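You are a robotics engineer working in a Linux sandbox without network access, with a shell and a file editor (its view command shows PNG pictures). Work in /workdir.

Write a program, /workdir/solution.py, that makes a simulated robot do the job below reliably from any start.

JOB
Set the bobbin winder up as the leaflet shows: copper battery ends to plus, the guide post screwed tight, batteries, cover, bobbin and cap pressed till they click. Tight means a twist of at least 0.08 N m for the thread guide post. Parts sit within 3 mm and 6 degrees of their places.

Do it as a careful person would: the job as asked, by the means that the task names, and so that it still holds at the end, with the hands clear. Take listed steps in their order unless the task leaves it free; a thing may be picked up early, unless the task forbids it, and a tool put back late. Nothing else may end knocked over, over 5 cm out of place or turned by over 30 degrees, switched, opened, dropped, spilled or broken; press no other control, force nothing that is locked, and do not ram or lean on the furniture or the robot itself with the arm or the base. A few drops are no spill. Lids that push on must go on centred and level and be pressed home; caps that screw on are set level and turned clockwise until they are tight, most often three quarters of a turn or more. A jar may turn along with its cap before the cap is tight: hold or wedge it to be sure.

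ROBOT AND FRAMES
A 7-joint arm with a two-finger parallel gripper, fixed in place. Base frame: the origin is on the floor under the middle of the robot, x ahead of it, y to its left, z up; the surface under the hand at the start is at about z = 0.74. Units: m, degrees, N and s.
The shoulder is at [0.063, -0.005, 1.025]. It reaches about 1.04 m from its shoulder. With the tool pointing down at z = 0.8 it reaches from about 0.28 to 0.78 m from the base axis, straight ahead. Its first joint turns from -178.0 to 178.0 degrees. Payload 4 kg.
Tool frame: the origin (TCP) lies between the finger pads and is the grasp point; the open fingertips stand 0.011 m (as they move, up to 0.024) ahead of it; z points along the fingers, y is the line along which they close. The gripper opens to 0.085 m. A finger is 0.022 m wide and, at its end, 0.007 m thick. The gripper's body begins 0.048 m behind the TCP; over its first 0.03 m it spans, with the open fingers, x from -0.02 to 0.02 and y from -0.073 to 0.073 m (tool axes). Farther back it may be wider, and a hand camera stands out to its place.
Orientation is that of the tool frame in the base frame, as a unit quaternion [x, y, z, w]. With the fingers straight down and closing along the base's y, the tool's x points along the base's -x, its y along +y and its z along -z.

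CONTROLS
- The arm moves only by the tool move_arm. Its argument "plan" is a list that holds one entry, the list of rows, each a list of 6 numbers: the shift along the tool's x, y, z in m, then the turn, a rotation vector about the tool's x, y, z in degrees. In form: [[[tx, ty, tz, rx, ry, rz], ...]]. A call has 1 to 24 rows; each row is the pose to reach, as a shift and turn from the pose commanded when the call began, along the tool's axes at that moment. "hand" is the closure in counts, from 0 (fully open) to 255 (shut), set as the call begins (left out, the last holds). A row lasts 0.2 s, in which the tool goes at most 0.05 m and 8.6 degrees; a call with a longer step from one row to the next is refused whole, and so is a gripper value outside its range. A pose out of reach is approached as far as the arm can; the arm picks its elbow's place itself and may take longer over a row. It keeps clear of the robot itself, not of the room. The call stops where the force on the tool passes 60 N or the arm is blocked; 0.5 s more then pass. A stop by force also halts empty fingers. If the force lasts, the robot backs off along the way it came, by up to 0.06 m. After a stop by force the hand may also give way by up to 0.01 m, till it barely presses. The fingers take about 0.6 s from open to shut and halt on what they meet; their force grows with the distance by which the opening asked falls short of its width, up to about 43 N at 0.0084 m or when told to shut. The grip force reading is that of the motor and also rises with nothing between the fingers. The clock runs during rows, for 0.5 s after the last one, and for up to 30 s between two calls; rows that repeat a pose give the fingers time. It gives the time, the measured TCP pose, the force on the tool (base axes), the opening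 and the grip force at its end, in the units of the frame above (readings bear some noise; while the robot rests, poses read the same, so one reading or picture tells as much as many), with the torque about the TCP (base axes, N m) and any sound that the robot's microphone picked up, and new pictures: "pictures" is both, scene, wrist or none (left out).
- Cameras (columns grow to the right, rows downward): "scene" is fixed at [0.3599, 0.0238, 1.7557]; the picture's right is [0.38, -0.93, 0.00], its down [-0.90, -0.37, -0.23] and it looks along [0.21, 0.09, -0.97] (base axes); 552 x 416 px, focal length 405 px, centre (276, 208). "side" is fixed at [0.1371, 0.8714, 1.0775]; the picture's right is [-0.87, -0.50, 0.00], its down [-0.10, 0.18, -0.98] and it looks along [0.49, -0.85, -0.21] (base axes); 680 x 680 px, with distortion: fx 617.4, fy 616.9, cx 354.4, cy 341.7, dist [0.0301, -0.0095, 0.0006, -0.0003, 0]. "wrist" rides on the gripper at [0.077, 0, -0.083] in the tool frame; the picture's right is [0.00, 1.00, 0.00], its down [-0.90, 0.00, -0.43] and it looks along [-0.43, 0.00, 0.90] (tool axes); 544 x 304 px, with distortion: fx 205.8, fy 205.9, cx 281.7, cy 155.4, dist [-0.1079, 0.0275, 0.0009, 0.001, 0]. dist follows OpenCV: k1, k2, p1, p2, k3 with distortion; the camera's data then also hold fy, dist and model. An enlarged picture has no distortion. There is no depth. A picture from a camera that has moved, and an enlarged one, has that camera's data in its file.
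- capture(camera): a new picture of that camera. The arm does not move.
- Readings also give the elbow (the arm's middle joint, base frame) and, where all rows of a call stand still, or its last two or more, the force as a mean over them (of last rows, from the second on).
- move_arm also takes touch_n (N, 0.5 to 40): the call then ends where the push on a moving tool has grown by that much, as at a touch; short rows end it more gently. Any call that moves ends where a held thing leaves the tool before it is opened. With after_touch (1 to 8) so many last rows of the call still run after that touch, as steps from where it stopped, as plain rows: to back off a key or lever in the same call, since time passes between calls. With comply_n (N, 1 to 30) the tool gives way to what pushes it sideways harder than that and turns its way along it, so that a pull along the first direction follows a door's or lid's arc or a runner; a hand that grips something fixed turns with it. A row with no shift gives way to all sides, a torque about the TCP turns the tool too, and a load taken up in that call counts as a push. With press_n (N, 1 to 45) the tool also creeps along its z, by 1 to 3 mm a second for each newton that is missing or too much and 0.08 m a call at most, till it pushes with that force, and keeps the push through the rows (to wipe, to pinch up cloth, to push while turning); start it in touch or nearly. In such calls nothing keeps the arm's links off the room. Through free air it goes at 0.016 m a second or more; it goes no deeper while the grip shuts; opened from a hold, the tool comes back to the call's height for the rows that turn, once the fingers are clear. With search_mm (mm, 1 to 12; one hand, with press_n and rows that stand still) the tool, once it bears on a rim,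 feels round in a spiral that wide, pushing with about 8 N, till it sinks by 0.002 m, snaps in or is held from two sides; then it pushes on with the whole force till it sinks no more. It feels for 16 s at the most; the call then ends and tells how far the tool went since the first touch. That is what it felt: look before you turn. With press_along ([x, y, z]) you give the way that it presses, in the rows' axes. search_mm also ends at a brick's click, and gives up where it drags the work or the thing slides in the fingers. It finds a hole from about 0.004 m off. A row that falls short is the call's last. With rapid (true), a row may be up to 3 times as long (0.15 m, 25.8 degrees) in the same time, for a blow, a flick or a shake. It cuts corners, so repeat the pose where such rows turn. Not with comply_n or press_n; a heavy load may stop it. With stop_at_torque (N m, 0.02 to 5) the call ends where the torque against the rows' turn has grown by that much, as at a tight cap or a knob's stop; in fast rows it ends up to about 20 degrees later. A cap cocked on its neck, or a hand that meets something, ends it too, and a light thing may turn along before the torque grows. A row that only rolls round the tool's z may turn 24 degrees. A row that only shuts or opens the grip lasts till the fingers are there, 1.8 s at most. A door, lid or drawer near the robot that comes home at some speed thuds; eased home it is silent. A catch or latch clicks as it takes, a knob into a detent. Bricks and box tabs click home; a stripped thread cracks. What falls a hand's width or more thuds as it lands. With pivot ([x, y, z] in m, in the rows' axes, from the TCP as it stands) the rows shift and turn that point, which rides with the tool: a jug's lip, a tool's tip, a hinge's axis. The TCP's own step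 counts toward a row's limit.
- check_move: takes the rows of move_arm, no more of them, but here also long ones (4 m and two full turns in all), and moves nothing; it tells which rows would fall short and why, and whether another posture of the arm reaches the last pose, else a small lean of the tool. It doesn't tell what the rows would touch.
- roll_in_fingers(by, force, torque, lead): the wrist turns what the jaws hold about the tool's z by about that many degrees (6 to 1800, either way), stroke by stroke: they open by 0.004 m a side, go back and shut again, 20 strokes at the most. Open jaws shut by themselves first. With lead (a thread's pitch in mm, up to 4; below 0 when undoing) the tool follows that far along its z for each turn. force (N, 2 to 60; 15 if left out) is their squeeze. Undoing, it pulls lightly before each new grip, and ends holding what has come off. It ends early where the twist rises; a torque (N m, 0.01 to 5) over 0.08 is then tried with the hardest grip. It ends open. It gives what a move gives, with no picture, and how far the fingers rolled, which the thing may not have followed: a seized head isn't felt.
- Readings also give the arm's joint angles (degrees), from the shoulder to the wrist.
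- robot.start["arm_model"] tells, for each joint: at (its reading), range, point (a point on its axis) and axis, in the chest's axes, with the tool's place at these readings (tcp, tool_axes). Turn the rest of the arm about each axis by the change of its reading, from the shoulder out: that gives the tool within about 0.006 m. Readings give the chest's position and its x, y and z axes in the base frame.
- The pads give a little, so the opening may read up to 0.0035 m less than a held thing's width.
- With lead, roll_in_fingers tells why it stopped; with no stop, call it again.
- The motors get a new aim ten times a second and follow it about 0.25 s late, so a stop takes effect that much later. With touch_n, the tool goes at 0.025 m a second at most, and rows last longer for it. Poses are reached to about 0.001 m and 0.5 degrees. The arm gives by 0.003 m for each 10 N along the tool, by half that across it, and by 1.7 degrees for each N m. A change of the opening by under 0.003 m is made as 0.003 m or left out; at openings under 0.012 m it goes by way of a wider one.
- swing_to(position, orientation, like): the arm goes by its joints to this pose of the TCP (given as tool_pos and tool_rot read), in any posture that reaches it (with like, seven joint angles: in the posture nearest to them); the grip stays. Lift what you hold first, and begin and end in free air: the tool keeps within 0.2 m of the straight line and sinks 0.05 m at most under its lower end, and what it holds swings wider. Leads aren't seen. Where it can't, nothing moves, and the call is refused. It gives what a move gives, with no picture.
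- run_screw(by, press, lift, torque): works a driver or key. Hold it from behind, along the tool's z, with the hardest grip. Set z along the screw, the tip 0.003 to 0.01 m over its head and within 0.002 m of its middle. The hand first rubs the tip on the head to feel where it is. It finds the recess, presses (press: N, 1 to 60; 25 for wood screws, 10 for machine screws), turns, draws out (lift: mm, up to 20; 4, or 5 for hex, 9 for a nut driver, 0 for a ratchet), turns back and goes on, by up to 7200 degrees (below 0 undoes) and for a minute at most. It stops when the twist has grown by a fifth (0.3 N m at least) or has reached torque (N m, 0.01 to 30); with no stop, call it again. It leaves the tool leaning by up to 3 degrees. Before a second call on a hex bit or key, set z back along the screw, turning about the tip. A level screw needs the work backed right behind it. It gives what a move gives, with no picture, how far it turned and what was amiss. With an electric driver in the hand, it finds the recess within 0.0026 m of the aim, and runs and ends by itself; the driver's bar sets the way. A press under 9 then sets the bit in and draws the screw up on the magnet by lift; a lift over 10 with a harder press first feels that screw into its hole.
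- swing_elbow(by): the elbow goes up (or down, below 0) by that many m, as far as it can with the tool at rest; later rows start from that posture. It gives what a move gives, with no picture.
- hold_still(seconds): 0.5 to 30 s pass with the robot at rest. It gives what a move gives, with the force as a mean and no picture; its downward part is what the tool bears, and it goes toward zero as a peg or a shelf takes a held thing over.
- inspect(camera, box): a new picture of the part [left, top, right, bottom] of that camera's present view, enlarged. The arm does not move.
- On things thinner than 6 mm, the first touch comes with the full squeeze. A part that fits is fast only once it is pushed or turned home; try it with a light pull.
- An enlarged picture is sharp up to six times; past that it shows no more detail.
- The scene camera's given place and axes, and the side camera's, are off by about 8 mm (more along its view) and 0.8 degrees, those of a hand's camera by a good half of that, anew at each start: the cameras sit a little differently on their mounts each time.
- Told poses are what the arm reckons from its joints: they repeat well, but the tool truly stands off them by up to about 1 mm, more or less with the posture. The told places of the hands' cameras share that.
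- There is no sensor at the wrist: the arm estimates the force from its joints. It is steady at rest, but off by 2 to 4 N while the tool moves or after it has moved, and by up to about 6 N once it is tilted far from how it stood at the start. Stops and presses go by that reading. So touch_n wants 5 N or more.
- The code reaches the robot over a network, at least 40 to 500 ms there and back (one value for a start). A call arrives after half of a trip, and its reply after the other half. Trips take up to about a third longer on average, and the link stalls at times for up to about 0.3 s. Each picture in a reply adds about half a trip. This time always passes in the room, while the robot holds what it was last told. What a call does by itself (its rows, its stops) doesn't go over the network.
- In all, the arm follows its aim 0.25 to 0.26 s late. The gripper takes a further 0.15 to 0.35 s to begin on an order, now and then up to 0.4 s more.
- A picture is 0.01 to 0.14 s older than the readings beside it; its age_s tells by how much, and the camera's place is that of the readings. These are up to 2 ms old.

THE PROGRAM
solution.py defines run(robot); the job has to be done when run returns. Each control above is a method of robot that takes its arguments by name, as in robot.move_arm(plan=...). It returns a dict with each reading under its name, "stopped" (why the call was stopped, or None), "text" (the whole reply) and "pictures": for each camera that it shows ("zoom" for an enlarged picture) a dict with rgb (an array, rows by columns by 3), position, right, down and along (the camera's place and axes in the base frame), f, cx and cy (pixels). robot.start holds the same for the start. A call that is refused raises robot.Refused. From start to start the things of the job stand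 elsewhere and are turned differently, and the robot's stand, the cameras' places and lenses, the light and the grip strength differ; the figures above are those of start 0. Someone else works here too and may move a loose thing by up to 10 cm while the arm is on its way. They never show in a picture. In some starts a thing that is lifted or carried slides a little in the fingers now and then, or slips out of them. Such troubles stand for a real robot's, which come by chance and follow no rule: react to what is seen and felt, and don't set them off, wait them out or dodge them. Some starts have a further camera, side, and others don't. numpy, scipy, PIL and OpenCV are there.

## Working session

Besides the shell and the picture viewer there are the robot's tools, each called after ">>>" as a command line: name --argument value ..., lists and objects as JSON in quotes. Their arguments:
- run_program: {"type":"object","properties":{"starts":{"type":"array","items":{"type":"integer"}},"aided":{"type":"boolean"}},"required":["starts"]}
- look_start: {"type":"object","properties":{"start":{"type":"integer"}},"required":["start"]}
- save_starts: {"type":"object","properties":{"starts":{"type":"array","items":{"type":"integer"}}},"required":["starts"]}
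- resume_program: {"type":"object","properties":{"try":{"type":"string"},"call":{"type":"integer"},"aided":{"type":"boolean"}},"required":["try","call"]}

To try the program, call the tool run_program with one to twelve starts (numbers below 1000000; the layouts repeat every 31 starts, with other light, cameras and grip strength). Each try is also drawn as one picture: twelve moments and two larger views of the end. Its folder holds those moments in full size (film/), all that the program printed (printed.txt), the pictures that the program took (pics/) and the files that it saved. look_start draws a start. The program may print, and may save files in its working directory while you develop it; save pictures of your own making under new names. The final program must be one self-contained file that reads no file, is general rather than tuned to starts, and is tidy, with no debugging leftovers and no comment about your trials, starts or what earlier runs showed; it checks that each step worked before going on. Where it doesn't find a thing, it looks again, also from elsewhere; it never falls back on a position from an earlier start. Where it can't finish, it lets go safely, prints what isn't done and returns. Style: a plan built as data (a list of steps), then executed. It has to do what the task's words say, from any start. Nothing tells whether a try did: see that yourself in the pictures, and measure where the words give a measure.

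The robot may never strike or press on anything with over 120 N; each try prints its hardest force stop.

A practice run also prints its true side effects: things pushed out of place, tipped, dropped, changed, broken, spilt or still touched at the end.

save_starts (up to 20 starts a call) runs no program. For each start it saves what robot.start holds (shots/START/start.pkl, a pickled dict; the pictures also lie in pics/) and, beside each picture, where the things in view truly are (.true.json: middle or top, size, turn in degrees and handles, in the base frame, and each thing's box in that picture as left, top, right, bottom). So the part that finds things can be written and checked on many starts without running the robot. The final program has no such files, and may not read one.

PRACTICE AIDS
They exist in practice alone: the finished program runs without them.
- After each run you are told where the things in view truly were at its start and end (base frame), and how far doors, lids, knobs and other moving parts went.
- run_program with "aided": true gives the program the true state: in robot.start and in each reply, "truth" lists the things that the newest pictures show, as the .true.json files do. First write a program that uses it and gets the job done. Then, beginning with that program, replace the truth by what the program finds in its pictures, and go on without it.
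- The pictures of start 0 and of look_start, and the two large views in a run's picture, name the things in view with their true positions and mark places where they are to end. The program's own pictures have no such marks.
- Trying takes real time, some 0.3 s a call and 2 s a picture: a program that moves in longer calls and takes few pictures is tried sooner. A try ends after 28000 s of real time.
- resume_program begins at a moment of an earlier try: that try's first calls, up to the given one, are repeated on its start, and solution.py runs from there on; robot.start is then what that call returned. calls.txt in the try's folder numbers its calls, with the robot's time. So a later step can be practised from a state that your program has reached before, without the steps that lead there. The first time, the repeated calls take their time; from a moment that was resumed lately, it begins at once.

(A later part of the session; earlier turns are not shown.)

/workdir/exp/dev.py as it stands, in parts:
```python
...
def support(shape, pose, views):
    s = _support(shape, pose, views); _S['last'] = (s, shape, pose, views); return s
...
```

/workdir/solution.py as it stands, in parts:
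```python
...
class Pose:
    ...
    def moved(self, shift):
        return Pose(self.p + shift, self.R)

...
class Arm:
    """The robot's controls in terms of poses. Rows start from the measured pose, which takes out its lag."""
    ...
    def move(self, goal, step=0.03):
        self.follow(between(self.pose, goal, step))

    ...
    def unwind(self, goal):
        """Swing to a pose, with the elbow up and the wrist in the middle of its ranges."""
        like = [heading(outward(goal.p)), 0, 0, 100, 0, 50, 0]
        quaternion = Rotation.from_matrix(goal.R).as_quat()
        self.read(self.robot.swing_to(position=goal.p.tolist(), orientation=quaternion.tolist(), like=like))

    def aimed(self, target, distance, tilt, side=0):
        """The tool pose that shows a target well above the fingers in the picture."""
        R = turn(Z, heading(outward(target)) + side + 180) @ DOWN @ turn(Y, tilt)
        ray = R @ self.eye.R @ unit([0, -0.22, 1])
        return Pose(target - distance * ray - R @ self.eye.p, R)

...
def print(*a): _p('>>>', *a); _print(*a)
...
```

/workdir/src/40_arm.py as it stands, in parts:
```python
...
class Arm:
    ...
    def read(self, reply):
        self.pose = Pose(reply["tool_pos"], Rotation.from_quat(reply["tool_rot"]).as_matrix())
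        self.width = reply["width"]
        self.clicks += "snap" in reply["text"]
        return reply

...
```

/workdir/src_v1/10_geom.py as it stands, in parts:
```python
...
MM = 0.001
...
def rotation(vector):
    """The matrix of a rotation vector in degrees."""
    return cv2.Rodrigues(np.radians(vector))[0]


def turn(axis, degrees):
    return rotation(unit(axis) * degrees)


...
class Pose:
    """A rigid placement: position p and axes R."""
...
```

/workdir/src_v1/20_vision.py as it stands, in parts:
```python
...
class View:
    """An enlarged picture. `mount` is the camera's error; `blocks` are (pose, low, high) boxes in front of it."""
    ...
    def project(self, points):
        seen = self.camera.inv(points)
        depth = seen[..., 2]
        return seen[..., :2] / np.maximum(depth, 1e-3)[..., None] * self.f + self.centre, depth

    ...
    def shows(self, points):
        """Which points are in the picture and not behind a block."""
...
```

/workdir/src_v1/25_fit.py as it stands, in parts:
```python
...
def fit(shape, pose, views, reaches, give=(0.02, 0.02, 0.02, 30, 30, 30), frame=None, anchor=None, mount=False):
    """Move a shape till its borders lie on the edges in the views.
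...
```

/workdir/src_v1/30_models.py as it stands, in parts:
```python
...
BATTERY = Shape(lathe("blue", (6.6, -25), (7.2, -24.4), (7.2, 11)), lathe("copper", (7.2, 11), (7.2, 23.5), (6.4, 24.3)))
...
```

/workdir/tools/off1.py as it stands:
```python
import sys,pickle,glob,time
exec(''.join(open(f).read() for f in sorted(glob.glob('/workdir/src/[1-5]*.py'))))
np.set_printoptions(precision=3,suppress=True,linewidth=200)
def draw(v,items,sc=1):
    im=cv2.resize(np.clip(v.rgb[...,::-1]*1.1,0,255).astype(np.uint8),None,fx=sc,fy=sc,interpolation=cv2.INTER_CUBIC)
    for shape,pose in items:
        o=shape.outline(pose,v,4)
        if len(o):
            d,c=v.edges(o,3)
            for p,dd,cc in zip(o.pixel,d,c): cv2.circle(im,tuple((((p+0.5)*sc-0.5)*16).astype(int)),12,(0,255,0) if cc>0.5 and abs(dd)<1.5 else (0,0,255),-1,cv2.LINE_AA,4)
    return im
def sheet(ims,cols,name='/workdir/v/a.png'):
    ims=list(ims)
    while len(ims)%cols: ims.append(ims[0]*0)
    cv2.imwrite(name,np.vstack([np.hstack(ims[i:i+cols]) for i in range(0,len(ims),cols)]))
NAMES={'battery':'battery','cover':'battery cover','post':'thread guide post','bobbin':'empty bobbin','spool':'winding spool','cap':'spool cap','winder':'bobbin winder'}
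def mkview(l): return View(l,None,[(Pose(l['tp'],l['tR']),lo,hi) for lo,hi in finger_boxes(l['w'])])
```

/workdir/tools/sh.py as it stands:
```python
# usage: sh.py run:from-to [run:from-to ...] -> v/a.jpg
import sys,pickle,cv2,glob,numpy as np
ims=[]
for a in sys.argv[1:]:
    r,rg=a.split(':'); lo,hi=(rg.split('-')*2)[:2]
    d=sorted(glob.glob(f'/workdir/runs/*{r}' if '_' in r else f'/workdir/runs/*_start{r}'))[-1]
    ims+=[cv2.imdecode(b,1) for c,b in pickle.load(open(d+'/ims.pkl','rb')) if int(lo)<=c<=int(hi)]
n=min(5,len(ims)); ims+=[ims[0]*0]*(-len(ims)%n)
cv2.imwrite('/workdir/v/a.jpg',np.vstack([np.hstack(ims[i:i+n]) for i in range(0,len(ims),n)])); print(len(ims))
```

>>> run_program --starts '[62,63,64,65,66,67,68,69,70,71,72,73]' --aided true

```text
start 62: the program ran to its end; ended at 172 s after 111 calls; force stops 0; side effects: none; picture: runs/016_start62/film.png
truly, at the start (base frame, m): bobbin winder middle [0.651, 0.1, 0.791], turned 93.0 degrees; winding spool middle [0.482, 0.33, 0.761], turned -88.0 degrees; battery middle [0.563, -0.07, 0.756], turned -90.0 degrees; battery middle [0.613, -0.07, 0.756], turned -90.0 degrees; battery cover middle [0.479, 0.0, 0.752], turned 8.0 degrees; thread guide post middle [0.523, 0.211, 0.76], turned 43.0 degrees; empty bobbin middle [0.792, 0.28, 0.746], turned -134.0 degrees; spool cap middle [0.489, 0.146, 0.748], turned -125.0 degrees
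truly, at the end (base frame, m): bobbin winder middle [0.651, 0.1, 0.791], turned 93.0 degrees; winding spool middle [0.482, 0.33, 0.761], turned -88.0 degrees; battery middle [0.563, -0.07, 0.756], turned -90.0 degrees; battery middle [0.613, -0.07, 0.756], turned -90.0 degrees; battery cover middle [0.479, 0.0, 0.752], turned 8.0 degrees; thread guide post middle [0.525, 0.209, 0.76], turned -57.0 degrees; empty bobbin middle [0.792, 0.28, 0.746], turned -134.0 degrees; spool cap middle [0.489, 0.146, 0.748], turned -125.0 degrees; bobbin winder board middle [0.637, 0.12, 0.746], turned -90.0 degrees; teal t-shirt middle [0.847, -0.321, 0.768], its own corners (two of the hem, then the upper outer ends) [[0.784, -0.302, 0.742], [0.813, -0.39, 0.742], [0.843, -0.417, 0.741], [0.803, -0.238, 0.741]], the middle of its top edge [0.947, -0.342, 0.742], 20% lying open; bobbin winder leaflet middle [0.929, 0.212, 0.873], turned -93.0 degrees
press the first battery in, copper end to plus: the battery was not gripped as planned
press the first battery in, copper end to plus: the battery was not gripped as planned
press the first battery in, copper end to plus: the battery was not gripped as planned
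press the first battery in, copper end to plus: the battery was not gripped as planned
press the first battery in, copper end to plus: the battery was not gripped as planned
press the first battery in, copper end to plus: the battery was not gripped as planned
Stopped: the battery was not gripped as planned.
Not done: press the first battery in, copper end to plus; press the second battery in, copper end to plus; press the cover on; screw the guide post tight; press the bobbin on its spindle; put the spool on its pin; press the cap on

start 63: the program ran to its end; ended at 251 s after 178 calls; force stops 0; side effects: none; picture: runs/016_start63/film.png
truly, at the start (base frame, m): bobbin winder middle [0.667, 0.17, 0.791], turned -90.0 degrees; winding spool middle [0.823, 0.307, 0.761], turned -1.0 degrees; battery middle [0.613, -0.02, 0.756], turned -90.0 degrees; battery middle [0.663, -0.02, 0.756], turned -90.0 degrees; battery cover middle [0.538, -0.009, 0.757], turned 110.0 degrees; thread guide post middle [0.53, 0.131, 0.751], turned 94.0 degrees; empty bobbin middle [0.527, 0.322, 0.746], turned -79.0 degrees; spool cap middle [0.571, 0.221, 0.757], turned 104.0 degrees
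truly, at the end (base frame, m): bobbin winder middle [0.667, 0.17, 0.791], turned -90.0 degrees; winding spool middle [0.823, 0.307, 0.761], turned -1.0 degrees; battery middle [0.682, 0.122, 0.79], turned -90.0 degrees; battery middle [0.656, 0.122, 0.79], turned -90.0 degrees; battery cover middle [0.669, 0.122, 0.791], turned -90.0 degrees; thread guide post middle [0.685, 0.36, 0.765], turned -151.0 degrees; empty bobbin middle [0.527, 0.322, 0.746], turned -79.0 degrees; spool cap middle [0.571, 0.221, 0.757], turned 104.0 degrees; bobbin winder board middle [0.687, 0.17, 0.746], turned -90.0 degrees; bobbin winder leaflet middle [0.958, 0.289, 0.873], turned -89.0 degrees
screw the guide post tight: the post cannot be reached
screw the guide post tight: the post cannot be reached
screw the guide post tight: the post cannot be reached
screw the guide post tight: the post cannot be reached
screw the guide post tight: the post cannot be reached
screw the guide post tight: the post cannot be reached
Stopped: the post cannot be reached.
Not done: screw the guide post tight; press the bobbin on its spindle; put the spool on its pin; press the cap on

start 64: the program ran to its end; ended at 580 s after 283 calls; force stops 0; side effects: none; picture: runs/016_start64/film.png
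truly, at the start (base frame, m): bobbin winder middle [0.582, 0.267, 0.791], turned 121.0 degrees; winding spool middle [0.656, 0.516, 0.77], turned -142.0 degrees; battery middle [0.463, 0.091, 0.756], turned -93.0 degrees; battery middle [0.513, 0.088, 0.756], turned -93.0 degrees; battery cover middle [0.383, 0.09, 0.757], turned -164.0 degrees; thread guide post middle [0.416, 0.462, 0.751], turned -124.0 degrees; empty bobbin middle [0.453, 0.307, 0.755], turned -35.0 degrees; spool cap middle [0.409, 0.591, 0.748], turned -81.0 degrees
truly, at the end (base frame, m): bobbin winder middle [0.583, 0.267, 0.791], turned 121.0 degrees; winding spool middle [0.588, 0.21, 0.8], turned 165.0 degrees; battery middle [0.567, 0.314, 0.79], turned 121.0 degrees; battery middle [0.545, 0.301, 0.791], turned 122.0 degrees; battery cover middle [0.556, 0.307, 0.791], turned -59.0 degrees; thread guide post middle [0.639, 0.224, 0.798], turned 85.0 degrees; empty bobbin middle [0.609, 0.269, 0.793], turned -137.0 degrees; spool cap middle [0.589, 0.21, 0.83], turned -118.0 degrees; bobbin winder board middle [0.548, 0.276, 0.746], turned -93.0 degrees
All steps are done.

start 65: the program ran to its end; ended at 224 s after 156 calls; force stops 0; side effects: none; picture: runs/016_start65/film.png
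truly, at the start (base frame, m): bobbin winder middle [0.55, 0.086, 0.791], turned 50.0 degrees; winding spool middle [0.533, 0.383, 0.755], turned -10.0 degrees; battery middle [0.513, -0.12, 0.756], turned -90.0 degrees; battery middle [0.563, -0.12, 0.756], turned -90.0 degrees; battery cover middle [0.444, -0.119, 0.758], turned -33.0 degrees; thread guide post middle [0.497, 0.245, 0.76], turned -177.0 degrees; empty bobbin middle [0.717, 0.271, 0.75], turned -114.0 degrees; spool cap middle [0.73, 0.14, 0.748], turned -18.0 degrees; bobbin winder board middle [0.587, 0.07, 0.746], turned -90.0 degrees; bobbin winder leaflet middle [0.875, 0.167, 0.873], turned -89.0 degrees
truly, at the end (base frame, m): bobbin winder middle [0.55, 0.087, 0.791], turned 50.0 degrees; winding spool middle [0.533, 0.383, 0.755], turned -10.0 degrees; battery middle [0.57, 0.133, 0.79], turned 51.0 degrees; battery middle [0.589, 0.117, 0.79], turned 51.0 degrees; battery cover middle [0.579, 0.125, 0.791], turned 50.0 degrees; thread guide post middle [0.496, 0.247, 0.76], turned 137.0 degrees; empty bobbin middle [0.717, 0.27, 0.75], turned -114.0 degrees; spool cap middle [0.73, 0.14, 0.748], turned -18.0 degrees; bobbin winder board middle [0.587, 0.07, 0.746], turned -90.0 degrees; bobbin winder leaflet middle [0.875, 0.167, 0.873], turned -89.0 degrees
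screw the guide post tight: a pose was out of reach
screw the guide post tight: a pose was out of reach
screw the guide post tight: a pose was out of reach
screw the guide post tight: a pose was out of reach
screw the guide post tight: a pose was out of reach
screw the guide post tight: a pose was out of reach
Stopped: a pose was out of reach.
Not done: screw the guide post tight; press the bobbin on its spindle; put the spool on its pin; press the cap on

start 66: the program ran to its end; ended at 634 s after 368 calls; force stops 0; side effects: none; picture: runs/016_start66/film.png
truly, at the start (base frame, m): bobbin winder middle [0.546, 0.077, 0.791], turned -17.0 degrees; winding spool middle [0.673, 0.422, 0.761], turned 161.0 degrees; battery middle [0.513, -0.07, 0.756], turned -90.0 degrees; battery middle [0.563, -0.07, 0.756], turned -90.0 degrees; battery cover middle [0.682, -0.055, 0.761], turned -77.0 degrees; thread guide post middle [0.711, 0.082, 0.757], turned -25.0 degrees; empty bobbin middle [0.681, 0.317, 0.755], turned -170.0 degrees; spool cap middle [0.555, 0.183, 0.757], turned 90.0 degrees; bobbin winder board middle [0.587, 0.12, 0.746], turned -90.0 degrees
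truly, at the end (base frame, m): bobbin winder middle [0.546, 0.077, 0.791], turned -16.0 degrees; winding spool middle [0.503, 0.114, 0.8], turned 164.0 degrees; battery middle [0.589, 0.053, 0.79], turned -16.0 degrees; battery middle [0.596, 0.077, 0.79], turned -16.0 degrees; battery cover middle [0.592, 0.065, 0.791], turned -16.0 degrees; thread guide post middle [0.475, 0.07, 0.798], turned -32.0 degrees; empty bobbin middle [0.528, 0.057, 0.793], turned -146.0 degrees; spool cap middle [0.503, 0.114, 0.83], turned 103.0 degrees; bobbin winder board middle [0.587, 0.12, 0.746], turned -90.0 degrees
press the bobbin on its spindle: the bobbin has shifted in the fingers
press the cap on: the cap would not enter its seat
All steps are done.

start 67: the program ran to its end; ended at 619 s after 301 calls; force stops 0; side effects: none; picture: runs/016_start67/film.png
truly, at the start (base frame, m): bobbin winder middle [0.565, 0.2, 0.791], turned -90.0 degrees; winding spool middle [0.469, 0.396, 0.77], turned -126.0 degrees; battery middle [0.51, 0.011, 0.756], turned -90.0 degrees; battery middle [0.56, 0.01, 0.756], turned -90.0 degrees; battery cover middle [0.682, 0.046, 0.761], turned 132.0 degrees; thread guide post middle [0.723, 0.238, 0.751], turned 17.0 degrees; empty bobbin middle [0.475, 0.117, 0.755], turned 77.0 degrees; spool cap middle [0.426, 0.16, 0.748], turned 30.0 degrees; bobbin winder board middle [0.585, 0.2, 0.746], turned -90.0 degrees
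truly, at the end (base frame, m): bobbin winder middle [0.565, 0.201, 0.791], turned -90.0 degrees; winding spool middle [0.469, 0.396, 0.77], turned -126.0 degrees; battery middle [0.554, 0.153, 0.791], turned -91.0 degrees; battery middle [0.58, 0.153, 0.791], turned -91.0 degrees; battery cover middle [0.567, 0.153, 0.791], turned -90.0 degrees; thread guide post middle [0.54, 0.267, 0.798], turned -10.0 degrees; empty bobbin middle [0.678, 0.065, 0.755], turned 95.0 degrees; spool cap middle [0.426, 0.16, 0.748], turned 30.0 degrees; bobbin winder board middle [0.585, 0.2, 0.746], turned -90.0 degrees; teal t-shirt middle [0.797, -0.221, 0.768], its own corners (two of the hem, then the upper outer ends) [[0.734, -0.203, 0.742], [0.763, -0.29, 0.742], [0.793, -0.317, 0.741], [0.753, -0.138, 0.741]], the middle of its top edge [0.897, -0.242, 0.742], 20% lying open; bobbin winder leaflet middle [0.855, 0.37, 0.873], turned -88.0 degrees
press the bobbin on its spindle: the bobbin is no longer where it was
press the bobbin on its spindle: stopped in row 5: the held thing left the tool; the commanded pose is now the measured one
press the bobbin on its spindle: the bobbin has shifted in the fingers
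press the bobbin on its spindle: the bobbin has shifted in the fingers
press the bobbin on its spindle: the bobbin has shifted in the fingers
press the bobbin on its spindle: the bobbin has shifted in the fingers
Stopped: the bobbin has shifted in the fingers.
Not done: press the bobbin on its spindle; put the spool on its pin; press the cap on

start 68: the program ran to its end; ended at 684 s after 327 calls; force stops 0; side effects: none; picture: runs/016_start68/film.png
truly, at the start (base frame, m): bobbin winder middle [0.601, 0.128, 0.791], turned 178.0 degrees; winding spool middle [0.661, 0.481, 0.755], turned -171.0 degrees; battery middle [0.513, -0.02, 0.756], turned -90.0 degrees; battery middle [0.563, -0.02, 0.756], turned -90.0 degrees; battery cover middle [0.512, 0.259, 0.761], turned 71.0 degrees; thread guide post middle [0.44, 0.248, 0.751], turned -168.0 degrees; empty bobbin middle [0.433, 0.12, 0.746], turned 54.0 degrees; spool cap middle [0.712, 0.235, 0.755], turned 10.0 degrees; bobbin winder board middle [0.587, 0.17, 0.746], turned -90.0 degrees
truly, at the end (base frame, m): bobbin winder middle [0.601, 0.128, 0.791], turned 178.0 degrees; winding spool middle [0.661, 0.481, 0.755], turned -171.0 degrees; battery middle [0.552, 0.115, 0.791], turned 179.0 degrees; battery middle [0.553, 0.141, 0.791], turned 178.0 degrees; battery cover middle [0.553, 0.128, 0.791], turned -2.0 degrees; thread guide post middle [0.668, 0.152, 0.798], turned -154.0 degrees; empty bobbin middle [0.489, 0.396, 0.755], turned 75.0 degrees; spool cap middle [0.712, 0.235, 0.755], turned 10.0 degrees; bobbin winder board middle [0.587, 0.17, 0.746], turned -90.0 degrees; bobbin winder leaflet middle [0.877, 0.31, 0.873], turned -94.0 degrees
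press the first battery in, copper end to plus: stopped in row 2: the held thing left the tool; the commanded pose is now the measured one
screw the guide post tight: the post is no longer where it was
press the bobbin on its spindle: the bobbin has shifted in the fingers
press the bobbin on its spindle: the bobbin has shifted in the fingers
press the bobbin on its spindle: the bobbin has shifted in the fingers
press the bobbin on its spindle: the bobbin has shifted in the fingers
press the bobbin on its spindle: the bobbin has shifted in the fingers
press the bobbin on its spindle: the bobbin has shifted in the fingers
Stopped: the bobbin has shifted in the fingers.
Not done: press the bobbin on its spindle; put the spool on its pin; press the cap on

start 69: the program ran to its end; ended at 33 s after 14 calls; force stops 0; side effects: none; picture: runs/016_start69/film.png
truly, at the start (base frame, m): bobbin winder middle [0.691, 0.168, 0.791], turned 132.0 degrees; winding spool middle [0.804, 0.407, 0.755], turned 90.0 degrees; battery middle [0.592, -0.033, 0.756], turned -88.0 degrees; battery middle [0.642, -0.031, 0.756], turned -88.0 degrees; battery cover middle [0.491, -0.036, 0.752], turned 6.0 degrees; thread guide post middle [0.695, 0.314, 0.76], turned -67.0 degrees; empty bobbin middle [0.477, 0.278, 0.746], turned -142.0 degrees; spool cap middle [0.553, 0.168, 0.757], turned -55.0 degrees; bobbin winder board middle [0.658, 0.16, 0.746], turned -88.0 degrees
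truly, at the end (base frame, m): bobbin winder middle [0.691, 0.168, 0.791], turned 132.0 degrees; winding spool middle [0.804, 0.407, 0.755], turned 90.0 degrees; battery middle [0.592, -0.033, 0.756], turned -88.0 degrees; battery middle [0.642, -0.031, 0.756], turned -88.0 degrees; battery cover middle [0.491, -0.036, 0.752], turned 6.0 degrees; thread guide post middle [0.695, 0.314, 0.76], turned -67.0 degrees; empty bobbin middle [0.477, 0.278, 0.746], turned -142.0 degrees; spool cap middle [0.553, 0.168, 0.757], turned -55.0 degrees; bobbin winder board middle [0.658, 0.16, 0.746], turned -88.0 degrees; bobbin winder leaflet middle [0.92, 0.291, 0.873], turned -92.0 degrees
Stopped: a pose was out of reach.
Not done: press the first battery in, copper end to plus; press the second battery in, copper end to plus; press the cover on; screw the guide post tight; press the bobbin on its spindle; put the spool on its pin; press the cap on

start 70: the program ran to its end; ended at 577 s after 455 calls; force stops 0; side effects: none; picture: runs/016_start70/film.png
truly, at the start (base frame, m): bobbin winder middle [0.638, 0.023, 0.791], turned 7.0 degrees; winding spool middle [0.425, 0.313, 0.755], turned 103.0 degrees; battery middle [0.518, -0.113, 0.756], turned -90.0 degrees; battery middle [0.568, -0.113, 0.756], turned -90.0 degrees; battery cover middle [0.482, -0.023, 0.761], turned -156.0 degrees; thread guide post middle [0.695, 0.149, 0.76], turned -44.0 degrees; empty bobbin middle [0.443, 0.178, 0.746], turned -103.0 degrees; spool cap middle [0.597, 0.144, 0.757], turned -179.0 degrees; bobbin winder board middle [0.591, 0.077, 0.746], turned -90.0 degrees
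truly, at the end (base frame, m): bobbin winder middle [0.638, 0.023, 0.791], turned 7.0 degrees; winding spool middle [0.425, 0.313, 0.755], turned 103.0 degrees; battery middle [0.668, -0.113, 0.756], turned 169.0 degrees; battery middle [0.687, 0.017, 0.79], turned 8.0 degrees; battery cover middle [0.482, -0.023, 0.761], turned -156.0 degrees; thread guide post middle [0.697, 0.151, 0.76], turned 45.0 degrees; empty bobbin middle [0.443, 0.178, 0.746], turned -103.0 degrees; spool cap middle [0.597, 0.144, 0.757], turned -179.0 degrees; bobbin winder board middle [0.591, 0.077, 0.746], turned -90.0 degrees; teal t-shirt middle [0.797, -0.371, 0.768], its own corners (two of the hem, then the upper outer ends) [[0.734, -0.353, 0.742], [0.763, -0.44, 0.742], [0.793, -0.467, 0.741], [0.753, -0.288, 0.741]], the middle of its top edge [0.897, -0.392, 0.742], 20% lying open; bobbin winder leaflet middle [0.864, 0.178, 0.873], turned -90.0 degrees
press the first battery in, copper end to plus: the battery was not gripped as planned
press the first battery in, copper end to plus: the battery was not gripped as planned
press the second battery in, copper end to plus: the battery would not enter its seat
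press the second battery in, copper end to plus: the battery was not found
press the second battery in, copper end to plus: the battery was not found
press the second battery in, copper end to plus: stopped in row 3: the held thing left the tool; the commanded pose is now the measured one
press the second battery in, copper end to plus: the battery was not found
press the second battery in, copper end to plus: the battery could not be turned the right way
Stopped: the battery could not be turned the right way.
Not done: press the second battery in, copper end to plus; press the cover on; screw the guide post tight; press the bobbin on its spindle; put the spool on its pin; press the cap on

start 71: the program ran to its end; ended at 963 s after 472 calls; force stops 0; side effects: none; picture: runs/016_start71/film.png
truly, at the start (base frame, m): bobbin winder middle [0.665, 0.123, 0.791], turned 39.0 degrees; winding spool middle [0.764, 0.304, 0.77], turned 167.0 degrees; battery middle [0.569, -0.059, 0.756], turned -92.0 degrees; battery middle [0.619, -0.061, 0.756], turned -92.0 degrees; battery cover middle [0.612, -0.161, 0.758], turned 50.0 degrees; thread guide post middle [0.489, 0.043, 0.751], turned -96.0 degrees; empty bobbin middle [0.544, 0.377, 0.755], turned 88.0 degrees; spool cap middle [0.705, 0.464, 0.748], turned 25.0 degrees; bobbin winder board middle [0.65, 0.128, 0.746], turned -92.0 degrees; teal t-shirt middle [0.847, -0.271, 0.768], its own corners (two of the hem, then the upper outer ends) [[0.784, -0.252, 0.742], [0.813, -0.34, 0.742], [0.843, -0.367, 0.741], [0.803, -0.188, 0.741]], the middle of its top edge [0.947, -0.292, 0.742], 20% lying open
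truly, at the end (base frame, m): bobbin winder middle [0.67, 0.131, 0.791], turned 39.0 degrees; winding spool middle [0.614, 0.117, 0.8], turned 130.0 degrees; battery middle [0.715, 0.152, 0.79], turned 38.0 degrees; battery middle [0.699, 0.172, 0.79], turned 39.0 degrees; battery cover middle [0.707, 0.162, 0.791], turned 38.0 degrees; thread guide post middle [0.635, 0.069, 0.798], turned 157.0 degrees; empty bobbin middle [0.676, 0.104, 0.793], turned 110.0 degrees; spool cap middle [0.615, 0.117, 0.83], turned 32.0 degrees; bobbin winder board middle [0.651, 0.128, 0.746], turned -92.0 degrees
press the first battery in, copper end to plus: the battery would not enter its seat
press the first battery in, copper end to plus: the battery would not enter its seat
press the first battery in, copper end to plus: the battery would not enter its seat
press the first battery in, copper end to plus: stopped in row 5: the held thing left the tool; the commanded pose is now the measured one
All steps are done.

start 72: the program ran to its end; ended at 570 s after 276 calls; force stops 0; side effects: none; picture: runs/016_start72/film.png
truly, at the start (base frame, m): bobbin winder middle [0.598, 0.2, 0.791], turned -91.0 degrees; winding spool middle [0.704, 0.052, 0.77], turned -50.0 degrees; battery middle [0.54, 0.011, 0.756], turned -91.0 degrees; battery middle [0.59, 0.01, 0.756], turned -91.0 degrees; battery cover middle [0.498, 0.118, 0.761], turned -78.0 degrees; thread guide post middle [0.702, 0.368, 0.76], turned -142.0 degrees; empty bobbin middle [0.522, 0.434, 0.755], turned -70.0 degrees; spool cap middle [0.775, 0.322, 0.748], turned 166.0 degrees; bobbin winder board middle [0.618, 0.199, 0.746], turned -91.0 degrees
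truly, at the end (base frame, m): bobbin winder middle [0.598, 0.2, 0.791], turned -91.0 degrees; winding spool middle [0.622, 0.251, 0.8], turned -34.0 degrees; battery middle [0.612, 0.151, 0.791], turned -91.0 degrees; battery middle [0.586, 0.152, 0.791], turned -92.0 degrees; battery cover middle [0.599, 0.152, 0.791], turned -91.0 degrees; thread guide post middle [0.573, 0.266, 0.798], turned 135.0 degrees; empty bobbin middle [0.574, 0.212, 0.793], turned -35.0 degrees; spool cap middle [0.623, 0.251, 0.83], turned 179.0 degrees; bobbin winder board middle [0.618, 0.199, 0.746], turned -91.0 degrees
All steps are done.

start 73: the program ran to its end; ended at 30 s after 15 calls; force stops 0; side effects: none; picture: runs/016_start73/film.png
truly, at the start (base frame, m): bobbin winder middle [0.679, 0.156, 0.791], turned 149.0 degrees; winding spool middle [0.519, 0.29, 0.77], turned 155.0 degrees; battery middle [0.57, -0.063, 0.756], turned -87.0 degrees; battery middle [0.619, -0.06, 0.756], turned -87.0 degrees; battery cover middle [0.489, 0.007, 0.757], turned 177.0 degrees; thread guide post middle [0.716, 0.433, 0.751], turned 52.0 degrees; empty bobbin middle [0.511, 0.335, 0.755], turned 8.0 degrees; spool cap middle [0.533, 0.17, 0.757], turned 179.0 degrees; bobbin winder board middle [0.633, 0.131, 0.746], turned -87.0 degrees
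truly, at the end (base frame, m): bobbin winder middle [0.679, 0.156, 0.791], turned 149.0 degrees; winding spool middle [0.519, 0.29, 0.77], turned 155.0 degrees; battery middle [0.57, -0.063, 0.756], turned -87.0 degrees; battery middle [0.619, -0.06, 0.756], turned -87.0 degrees; battery cover middle [0.489, 0.007, 0.757], turned 177.0 degrees; thread guide post middle [0.716, 0.433, 0.751], turned 52.0 degrees; empty bobbin middle [0.511, 0.335, 0.755], turned 8.0 degrees; spool cap middle [0.533, 0.17, 0.757], turned 179.0 degrees; bobbin winder board middle [0.633, 0.131, 0.746], turned -87.0 degrees; bobbin winder leaflet middle [0.921, 0.257, 0.873], turned -89.0 degrees
Stopped: a pose was out of reach.
Not done: press the first battery in, copper end to plus; press the second battery in, copper end to plus; press the cover on; screw the guide post tight; press the bobbin on its spindle; put the spool on its pin; press the cap on
```

```bash
cd /workdir; echo 62; grep -v seek runs/016_start62/dev.txt | head -14 | cut -c1-160; for s in 69 73; do echo $s; tail -6 runs/016_start$s/dev.txt | cut -c1-200; done; echo 65; grep -A9 "recognise post" runs/016_start65/dev.txt | head -12 | cut -c1-200; echo 63; grep -A14 "recognise post" runs/016_start63/dev.txt | head -14 | cut -c1-160; grep -h "calibrate" runs/016_start*/dev.txt | cut -c1-150
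```

```text
62
8#3 recognise mat 0.97 (639 117 754) t0 az1  
10#5 recognise leaflet 0.88 (840 215 741) t20 az-2  
25#15 calibrate 0.88 mount (0.2 -1.7 3.3) (-0.5 -0.4 -0.3) table 741.2 W (650 100 780) t0 az93 err(-0.7 0.5 -10.8) tt0 plus [1, 1] 
28#17 recognise leaflet 0.87 (834 221 741) t20 az-2  
29#32 survey shirt (843 -316 741) t0 az0 [13s]
44#36 recognise battery 0.44 (612 -70 766) t97 az-89 err(-0.8 -0.1 9.5) tt9 
44#36 way_for battery direct (612 -73 785) t7 r-81 slant90 w14/25 
51#39 confirm battery True 0.48 (-0.8 -2.2 -0.0) 0.1 
57#43 >>> press the first battery in, copper end to plus: the battery was not gripped as planned
65#48 recognise battery 0.53 (611 -70 763) t96 az-89 err(-0.6 0.2 7.0) tt9 
65#48 way_for battery direct (611 -72 783) t6 r-81 slant90 w14/25 
71#51 confirm battery True 0.53 (-0.7 -1.0 -0.0) 0.1 
78#55 >>> press the first battery in, copper end to plus: the battery was not gripped as planned
86#60 recognise battery 0.50 (610 -70 764) t97 az-89 err(-1.3 0.3 7.8) tt9 
69
12#5 recognise leaflet 0.81 (828 293 740) t20 az-2  
12#7 seek winder 88 (693 168 777) t0 az132 err(1.6 -0.4 -13.8) tt0 [4s]
33#14 !! move_arm ['out of reach, approached as far as the arm can: row 5 (row 5: joint 7 '] w 0.0853 q (56 86 125 77 89 -107 -176)
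33#14 >>> Stopped: a pose was out of reach.
33#14 >>> Not done: press the first battery in, copper end to plus; press the second battery in, copper end to plus; press the cover on; screw the guide post tight; press the bobbin on its spindle; pu
33#14 cpu 6
73
11#5 recognise leaflet 0.87 (827 258 740) t20 az1  
12#8 seek winder 90 (680 157 776) t0 az149 err(1.4 1.4 -15.3) tt0 
30#15 !! move_arm ['out of reach, approached as far as the arm can: row 6 (row 6: joint 7 '] w 0.085 q (58 85 122 81 93 -104 -175)
30#15 >>> Stopped: a pose was out of reach.
30#15 >>> Not done: press the first battery in, copper end to plus; press the second battery in, copper end to plus; press the cover on; screw the guide post tight; press the bobbin on its spindle; pu
30#15 cpu 5
65
167#118 recognise post 0.75 (496 246 762) t90 az47 err(0.2 -0.8 1.8) tt90 
167#118 way_for post via mat (509 260 778) t35 r17 slant55 w22/33 
172#120 !! move_arm ['out of reach, approached as far as the arm can: row 5 (row 5: joint 1 '] w 0.0319 q (176 -72 98 82 62 97 -21)
172#120 >>> screw the guide post tight: a pose was out of reach
177#125 recognise post 0.75 (496 246 761) t89 az47 err(0.3 -0.7 1.5) tt90 
177#125 way_for post via mat (509 260 778) t34 r17 slant55 w22/33 
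181#127 !! move_arm ['out of reach, approached as far as the arm can: row 5 (row 5: joint 1 '] w 0.0319 q (175 -78 91 75 70 105 -18)
181#127 >>> screw the guide post tight: a pose was out of reach
186#132 recognise post 0.78 (496 246 762) t89 az47 err(0.4 -0.7 2.1) tt90 
186#132 way_for post via mat (508 259 777) t29 r17 slant60 w22/33 
191#134 !! move_arm ['out of reach, approached as far as the arm can: row 5 (row 5: joint 1 '] w 0.0319 q (175 -74 95 82 65 98 -23)
191#134 >>> screw the guide post tight: a pose was out of reach
63
158#114 recognise post 0.59 (531 114 753) t94 az93 err(0.7 -17.0 2.5) tt90 
158#114 way_for post via mat (530 134 768) t39 r77 slant55 w22/33 
165#117 confirm post True 0.53 (0.2 0.5 -0.0) 0.5 
171#122 pick 0.44 d(1.4 -0.1 -0.1) 5.0 w22.0 
177#125 check_hold 0.49 d(-2.7 0.1 3.8) 4.7 w22.0 
182#127 feel 6N none goal(-0.1 -0.1 0.2) 
185#129 set_down (670 351 832) t50 r0 
190#133 recognise post 0.52 (684 360 766) t180 az-45 err(-0.9 0.3 1.4) tt180 
190#133 >>> screw the guide post tight: the post cannot be reached
196#138 recognise post 0.55 (684 360 767) t179 az37 err(-0.7 -0.2 2.4) tt180 
196#138 >>> screw the guide post tight: the post cannot be reached
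203#143 recognise post 0.52 (684 360 766) t180 az-91 err(-0.9 0.1 1.0) tt180 
203#143 >>> screw the guide post tight: the post cannot be reached
210#148 recognise post 0.53 (684 360 767) t180 az87 err(-0.7 -0.1 2.4) tt180 
25#15 calibrate 0.88 mount (0.2 -1.7 3.3) (-0.5 -0.4 -0.3) table 741.2 W (650 100 780) t0 az93 err(-0.7 0.5 -10.8) tt0 plus [1, 1] 
27#15 calibrate 0.86 mount (1.5 -1.0 -1.8) (0.3 -0.1 0.2) table 741.2 W (666 170 780) t0 az-90 err(-0.6 -0.2 -10.8) tt0 plus [1, 1] 
33#15 calibrate 0.89 mount (2.4 -1.4 6.9) (-0.3 -0.5 -0.4) table 740.1 W (582 266 779) t0 az121 err(0.3 -0.5 -11.9) tt0 plus [1, 1] 
27#15 calibrate 0.86 mount (-1.2 0.5 2.7) (-0.3 -0.0 -0.1) table 740.9 W (551 86 780) t0 az50 err(0.7 -0.1 -11.1) tt0 plus [1, 1] 
27#15 calibrate 0.84 mount (-1.5 -0.0 -5.5) (0.2 -0.3 -0.5) table 740.9 W (545 77 780) t0 az-16 err(-0.7 0.4 -11.1) tt0 plus [1, 1] 
34#15 calibrate 0.86 mount (1.8 -1.5 -9.5) (-0.4 0.1 -0.3) table 738.7 W (567 200 778) t0 az-90 err(2.2 -0.0 -13.3) tt0 plus [1, 1] 
33#15 calibrate 0.86 mount (-0.3 1.1 -3.1) (-0.3 0.2 -0.5) table 740.3 W (600 128 779) t0 az178 err(-1.2 -0.4 -11.7) tt0 plus [1, 1] 
27#15 calibrate 0.86 mount (1.3 -3.3 -0.1) (-0.8 -0.0 0.3) table 740.3 W (639 22 779) t0 az7 err(0.7 -1.0 -11.7) tt0 plus [1, 1] 
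31#15 calibrate 0.87 mount (-1.7 -3.2 0.6) (-0.2 -0.0 0.2) table 742.6 W (666 124 782) t0 az39 err(1.2 1.1 -9.4) tt0 plus [1, 1] 
32#15 calibrate 0.85 mount (-1.3 0.6 5.1) (0.3 -0.4 0.3) table 742.3 W (596 198 781) t0 az-91 err(-1.7 -2.2 -9.7) tt0 plus [1, 1] 
```

```bash
cd /workdir && for s in 67 68 70 71; do echo == $s; grep -B3 -A4 "left the tool.*w 0" runs/016_start$s/dev.txt | grep -v ">>>" | cut -c1-150; done; grep -H "MOVED" runs/016_start*/dev.txt | cut -c10-150 | head -30
```

```text
== 67
450#209 recognise bobbin 0.97 (492 61 754) t0 az-0 err(2.8 -0.4 -0.9) tt0 
450#209 way_for bobbin direct (492 61 774) t0 r3 slant0 w20/31 
456#212 confirm bobbin True 0.99 (-0.1 0.4 -0.0) 1.1 
464#217 !! move_arm ['stopped in row 5: the held thing left the tool; the commanded pose is '] w 0.0 q (-130 -73 -86 105 -73 90 68)
469#221 seek bobbin 90 (486 58 753) t1 az-7 err(2.2 -1.9 -2.3) tt0 
476#225 recognise bobbin 0.95 (486 59 753) t0 az10 err(2.2 -1.1 -1.7) tt0 
476#225 way_for bobbin direct (486 59 774) t0 r-1 slant0 w20/31 
== 68
92#54 feel 6N touch home(0.6 0.5 18.8) 
97#57 !! move_arm ['stopped in row 4: the force on the tool changed by as much as was aske'] w 0.0 q (20 41 6 89 -6 51 -13)
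97#57 feel 6N touch home(-0.5 0.4 18.9) 
98#58 !! move_arm ['stopped in row 2: the held thing left the tool; the commanded pose is '] w 0.0 q (20 41 6 89 -6 51 -13)
103#62 seek battery 79 (550 139 787) t76 az177 err(1.8 -1.5 -9.3) tt18 
111#66 recognise battery 0.43 (547 142 792) t77 az177 err(-0.6 0.9 -4.3) tt18 
111#66 way_for battery direct (555 141 810) t23 r-19 slant100 w14/25 
== 70
362#287 recognise battery 0.68 (687 17 792) t90 az7 err(0.5 -0.3 2.1) tt10 
362#287 way_for battery direct (688 17 812) t0 r6 slant90 w14/25 
367#290 confirm battery True 0.62 (0.3 0.1 -0.0) 0.3 
374#295 !! move_arm ['stopped in row 3: the held thing left the tool; the commanded pose is '] w 0.0 q (1 54 -1 59 1 67 6)
379#305 seek battery 60 21 27 25 22 57 22 (682 39 788) t80 az-164 err(7.1 0.3 -6.7) tt25 
387#309 recognise battery 0.38 (675 37 790) t87 az-163 err(0.2 -2.3 -5.0) tt25 
391#312 seek battery 60 (682 39 788) t80 az-164 err(7.4 0.1 -6.8) tt25 
== 71
349#218 recognise battery 0.77 (560 209 761) t91 az152 err(0.7 1.0 4.6) tt9 
349#218 way_for battery direct (559 209 780) t1 r130 slant90 w14/25 
357#221 confirm battery True 0.78 (-1.4 0.5 -0.0) 0.0 
365#226 !! move_arm ['stopped in row 5: the held thing left the tool; the commanded pose is '] w 0.0 q (-4 55 -52 83 46 64 96)
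372#230 seek battery 92 (561 210 758) t90 az152 err(1.1 1.2 2.0) tt6 
378#234 recognise battery 0.84 (562 210 759) t91 az152 err(1.5 0.8 3.4) tt6 
378#234 way_for battery direct (561 210 779) t1 r129 slant90 w14/25 
start67/dev.txt:432#196 MOVED empty bobbin (476 117 755) (489 61 755)
start71/dev.txt:163#104 MOVED bobbin winder (665 123 791) (670 129 791)
```

```bash
cd /workdir && python3 tools/sh.py 62:36-60 63:114-126 70:30-60
```

```text
20
```

View /workdir/v/a.jpg

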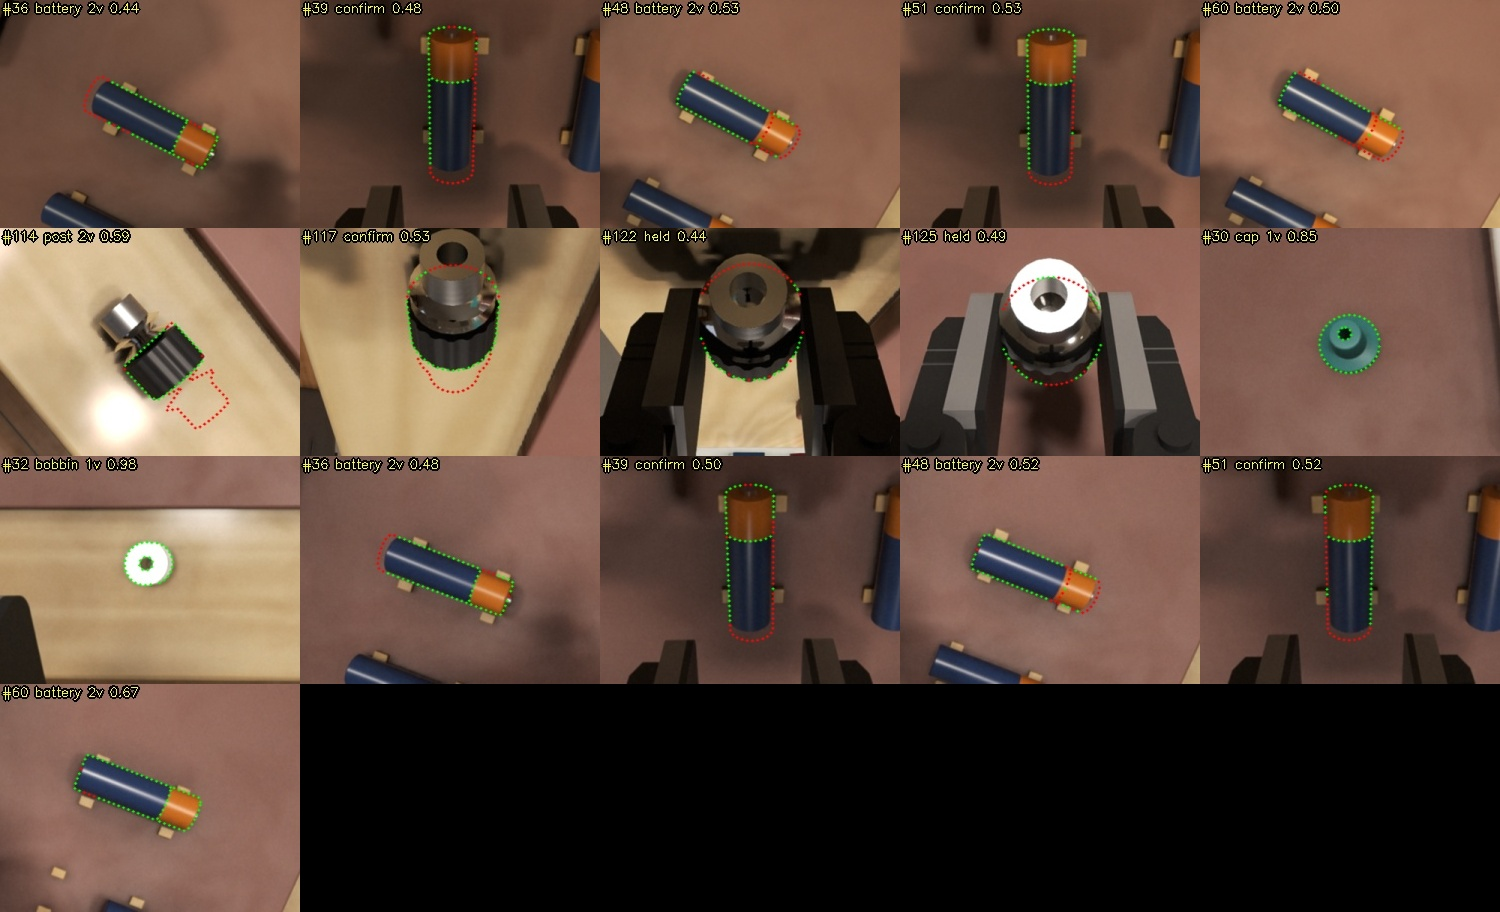

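```bash
cd /workdir && sed -n 32,37p runs/016_start62/calls.txt | cut -c1-200; cat runs/016_start62/pics/036_zoom.json | tr -d ' \n'; echo; cat > exp/settle.py <<'E'

def run(robot):
    np.set_printoptions(precision=2,suppress=True,linewidth=200)
    arm=Arm(robot) if 'wrist' in robot.start['pictures'] else None
    target=np.array([.613,-.07,.756])
    mid=arm.aimed(target,0.21,18,0)
    arm.move(arm.pose.moved(Z*max(0,1.1-arm.pose.p[2])))
    arm.unwind(mid.moved(0.1*Z))
    for shift,step in ((-.045,.03),(.045,.03),(-.045,.03),(.045,.01)):
        goal=mid.moved(mid.R[:,1]*shift); arm.move(goal,step)
        out=[]
        for k in range(3):
            r=robot.inspect(camera='wrist',box=[230,70,330,126]) if k else robot.inspect(camera='wrist',box=[230,70,330,126])
            out.append(r['pictures']['zoom'])
            if k==1: robot.hold_still(seconds=1)
        g=[cv2.cvtColor(np.asarray(o['rgb']),cv2.COLOR_RGB2GRAY).astype(np.float32) for o in out]
        w=cv2.createHanningWindow(g[0].shape[::-1],cv2.CV_32F)
        print(shift,step,'lag',(arm.pose.p-goal.p)*1000,[ (np.array(o['position'])-out[-1]['position'])*1000 for o in out[:2]],'mm shift',[np.array(cv2.phaseCorrelate(a.copy(),g[-1].copy(),w)[0])/out[0]['f']*210 for a in g[:2]],out[0].get('age_s'))
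E
cat src/[1-4]*.py exp/settle.py > solution.py
```

```text
32 38.8 s inspect
33 42.1 s move_arm
34 42.2 s inspect
35 44.0 s move_arm
36 44.1 s inspect
37 46.8 s move_arm
{"position":[0.4879,0.1185,1.1859],"right":[0.0146,-0.9999,0.0054],"down":[-0.9863,-0.0153,-0.1646],"along":[0.1647,-0.0029,-0.9864],"f":184.3,"cx":282.3,"cy":157.3,"age_s":0.046}
```

>>> run_program --starts '[62]'

```text
start 62: the program ran to its end; ended at 23 s after 22 calls; force stops 0; side effects: none; picture: runs/017_start62/film.png
truly, at the start (base frame, m): bobbin winder middle [0.651, 0.1, 0.791], turned 93.0 degrees; winding spool middle [0.482, 0.33, 0.761], turned -88.0 degrees; battery middle [0.563, -0.07, 0.756], turned -90.0 degrees; battery middle [0.613, -0.07, 0.756], turned -90.0 degrees; battery cover middle [0.479, 0.0, 0.752], turned 8.0 degrees; thread guide post middle [0.523, 0.211, 0.76], turned 43.0 degrees; empty bobbin middle [0.792, 0.28, 0.746], turned -134.0 degrees; spool cap middle [0.489, 0.146, 0.748], turned -125.0 degrees
truly, at the end (base frame, m): bobbin winder middle [0.651, 0.1, 0.791], turned 93.0 degrees; winding spool middle [0.482, 0.33, 0.761], turned -88.0 degrees; battery middle [0.563, -0.07, 0.756], turned -90.0 degrees; battery middle [0.613, -0.07, 0.756], turned -90.0 degrees; battery cover middle [0.479, 0.0, 0.752], turned 8.0 degrees; thread guide post middle [0.523, 0.211, 0.76], turned 43.0 degrees; empty bobbin middle [0.792, 0.28, 0.746], turned -134.0 degrees; spool cap middle [0.489, 0.146, 0.748], turned -125.0 degrees; bobbin winder board middle [0.637, 0.12, 0.746], turned -90.0 degrees; teal t-shirt middle [0.847, -0.321, 0.768], its own corners (two of the hem, then the upper outer ends) [[0.784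, -0.302, 0.742], [0.813, -0.39, 0.742], [0.843, -0.417, 0.741], [0.803, -0.238, 0.741]], the middle of its top edge [0.947, -0.342, 0.742], 20% lying open
-0.045 0.03 lag [-0.01 -0.4   0.07] [array([-0.2,  0.1, -0.3]), array([-0.2,  0. , -0.2])] mm shift [array([-0.06,  0.23]), array([-0.02,  0.19])] 0.049
0.045 0.03 lag [0.09 0.48 0.57] [array([ 0. , -0.3,  0.1]), array([ 0. , -0.2,  0.1])] mm shift [array([ 0.11, -0.1 ]), array([ 0.1 , -0.06])] 0.038
-0.045 0.03 lag [ 0.09 -0.   -0.53] [array([0.1, 0.2, 0. ]), array([0.1, 0.2, 0.1])] mm shift [array([-0.15,  0.02]), array([-0.12, -0.01])] 0.037
0.045 0.01 lag [ 0.39 -0.12  0.07] [array([ 0. , -0.1,  0. ]), array([ 0. , -0.1, -0.1])] mm shift [array([ 0.03, -0.01]), array([0.01, 0.05])] 0.03
```

```bash
cd /workdir && cat > tools/two.py <<'E'
exec(open('/workdir/tools/off1.py').read())
import json,os
def load(d):
    out=[]
    for f in sorted(glob.glob(d+'/pics/*_zoom.json')):
        j=json.load(open(f)); j['rgb']=cv2.imread(f[:-5]+'.png')[...,::-1]; j['n']=os.path.basename(f)[:3]; out.append(j)
    return out
if __name__=='__main__':
    P=load('runs/016_start62'); mount=Pose(np.array([0.2,-1.7,3.3])*MM,rotation([-.5,-.4,-.3]))
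    true=Pose((.613,-.07,.757),turn(Z,-90)@turn(Y,90)); ims=[]
    for j in P:
        v=View(j,mount)
        if v.shows(true.p[None])[0] and j['f']>400:
            px=v.project(true.p)[0]
            if np.linalg.norm(px-(272,152))<60:
                p=fit(BATTERY,true,[v],(5,3,2,1,.5),(0.02,.02,1e-4,.1,.1,10))
                print(j['n'],np.array(j['position']),round(j['f']),j['age_s'],(p.p-true.p)*1000,round(support(BATTERY,p,[v]),2))
E
python3 tools/two.py
```

```text
028 [0.488 0.118 1.186] 1151 0.042 [ 2.341  0.137 -0.001] 0.81
040 [ 0.578 -0.037  0.967] 670 0.047 [ 0.592  0.552 -0.019] 0.91
043 [ 0.62  -0.117  0.967] 668 0.042 [-1.028  0.465 -0.001] 0.86
047 [ 0.615 -0.158  0.909] 685 0.034 [-1.253  0.952  0.01 ] 0.91
056 [ 0.616 -0.119  0.975] 672 0.05 [-1.799  0.45  -0.004] 0.89
058 [ 0.574 -0.041  0.974] 666 0.031 [-0.426  0.81  -0.017] 0.91
062 [ 0.614 -0.155  0.909] 688 0.031 [-2.134  1.341  0.018] 0.89
071 [ 0.615 -0.118  0.972] 670 0.037 [-3.487  0.499 -0.004] 0.88
073 [ 0.573 -0.039  0.972] 667 0.042 [-1.873  0.8   -0.017] 0.93
077 [ 0.611 -0.158  0.908] 689 0.052 [-3.628  1.134  0.015] 0.88
086 [ 0.615 -0.118  0.973] 673 0.047 [-2.343  0.197 -0.001] 0.88
088 [ 0.572 -0.04   0.973] 668 0.038 [-0.74   0.718 -0.016] 0.88
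092 [ 0.612 -0.16   0.908] 687 0.021 [-2.689  1.203  0.018] 0.9
100 [ 0.614 -0.119  0.974] 672 0.047 [-1.03   0.278 -0.001] 0.86
103 [ 0.572 -0.039  0.974] 668 0.041 [ 0.513  0.712 -0.016] 0.91
107 [ 0.614 -0.156  0.909] 689 0.024 [-1.226  1.225  0.017] 0.87
115 [ 0.615 -0.119  0.973] 669 0.02 [-3.492  0.098 -0.006] 0.87
117 [ 0.574 -0.039  0.974] 670 0.048 [-1.589  0.658 -0.014] 0.94
121 [0.489 0.118 1.186] 1152 0.036 [ 0.349 -0.581  0.001] 0.8
123 [ 0.576 -0.037  0.966] 664 0.048 [-1.532  0.408 -0.016] 0.92
125 [ 0.618 -0.118  0.967] 672 0.033 [-3.469  0.317 -0.004] 0.89
129 [ 0.612 -0.157  0.909] 687 0.039 [-3.742  1.17   0.015] 0.87
```

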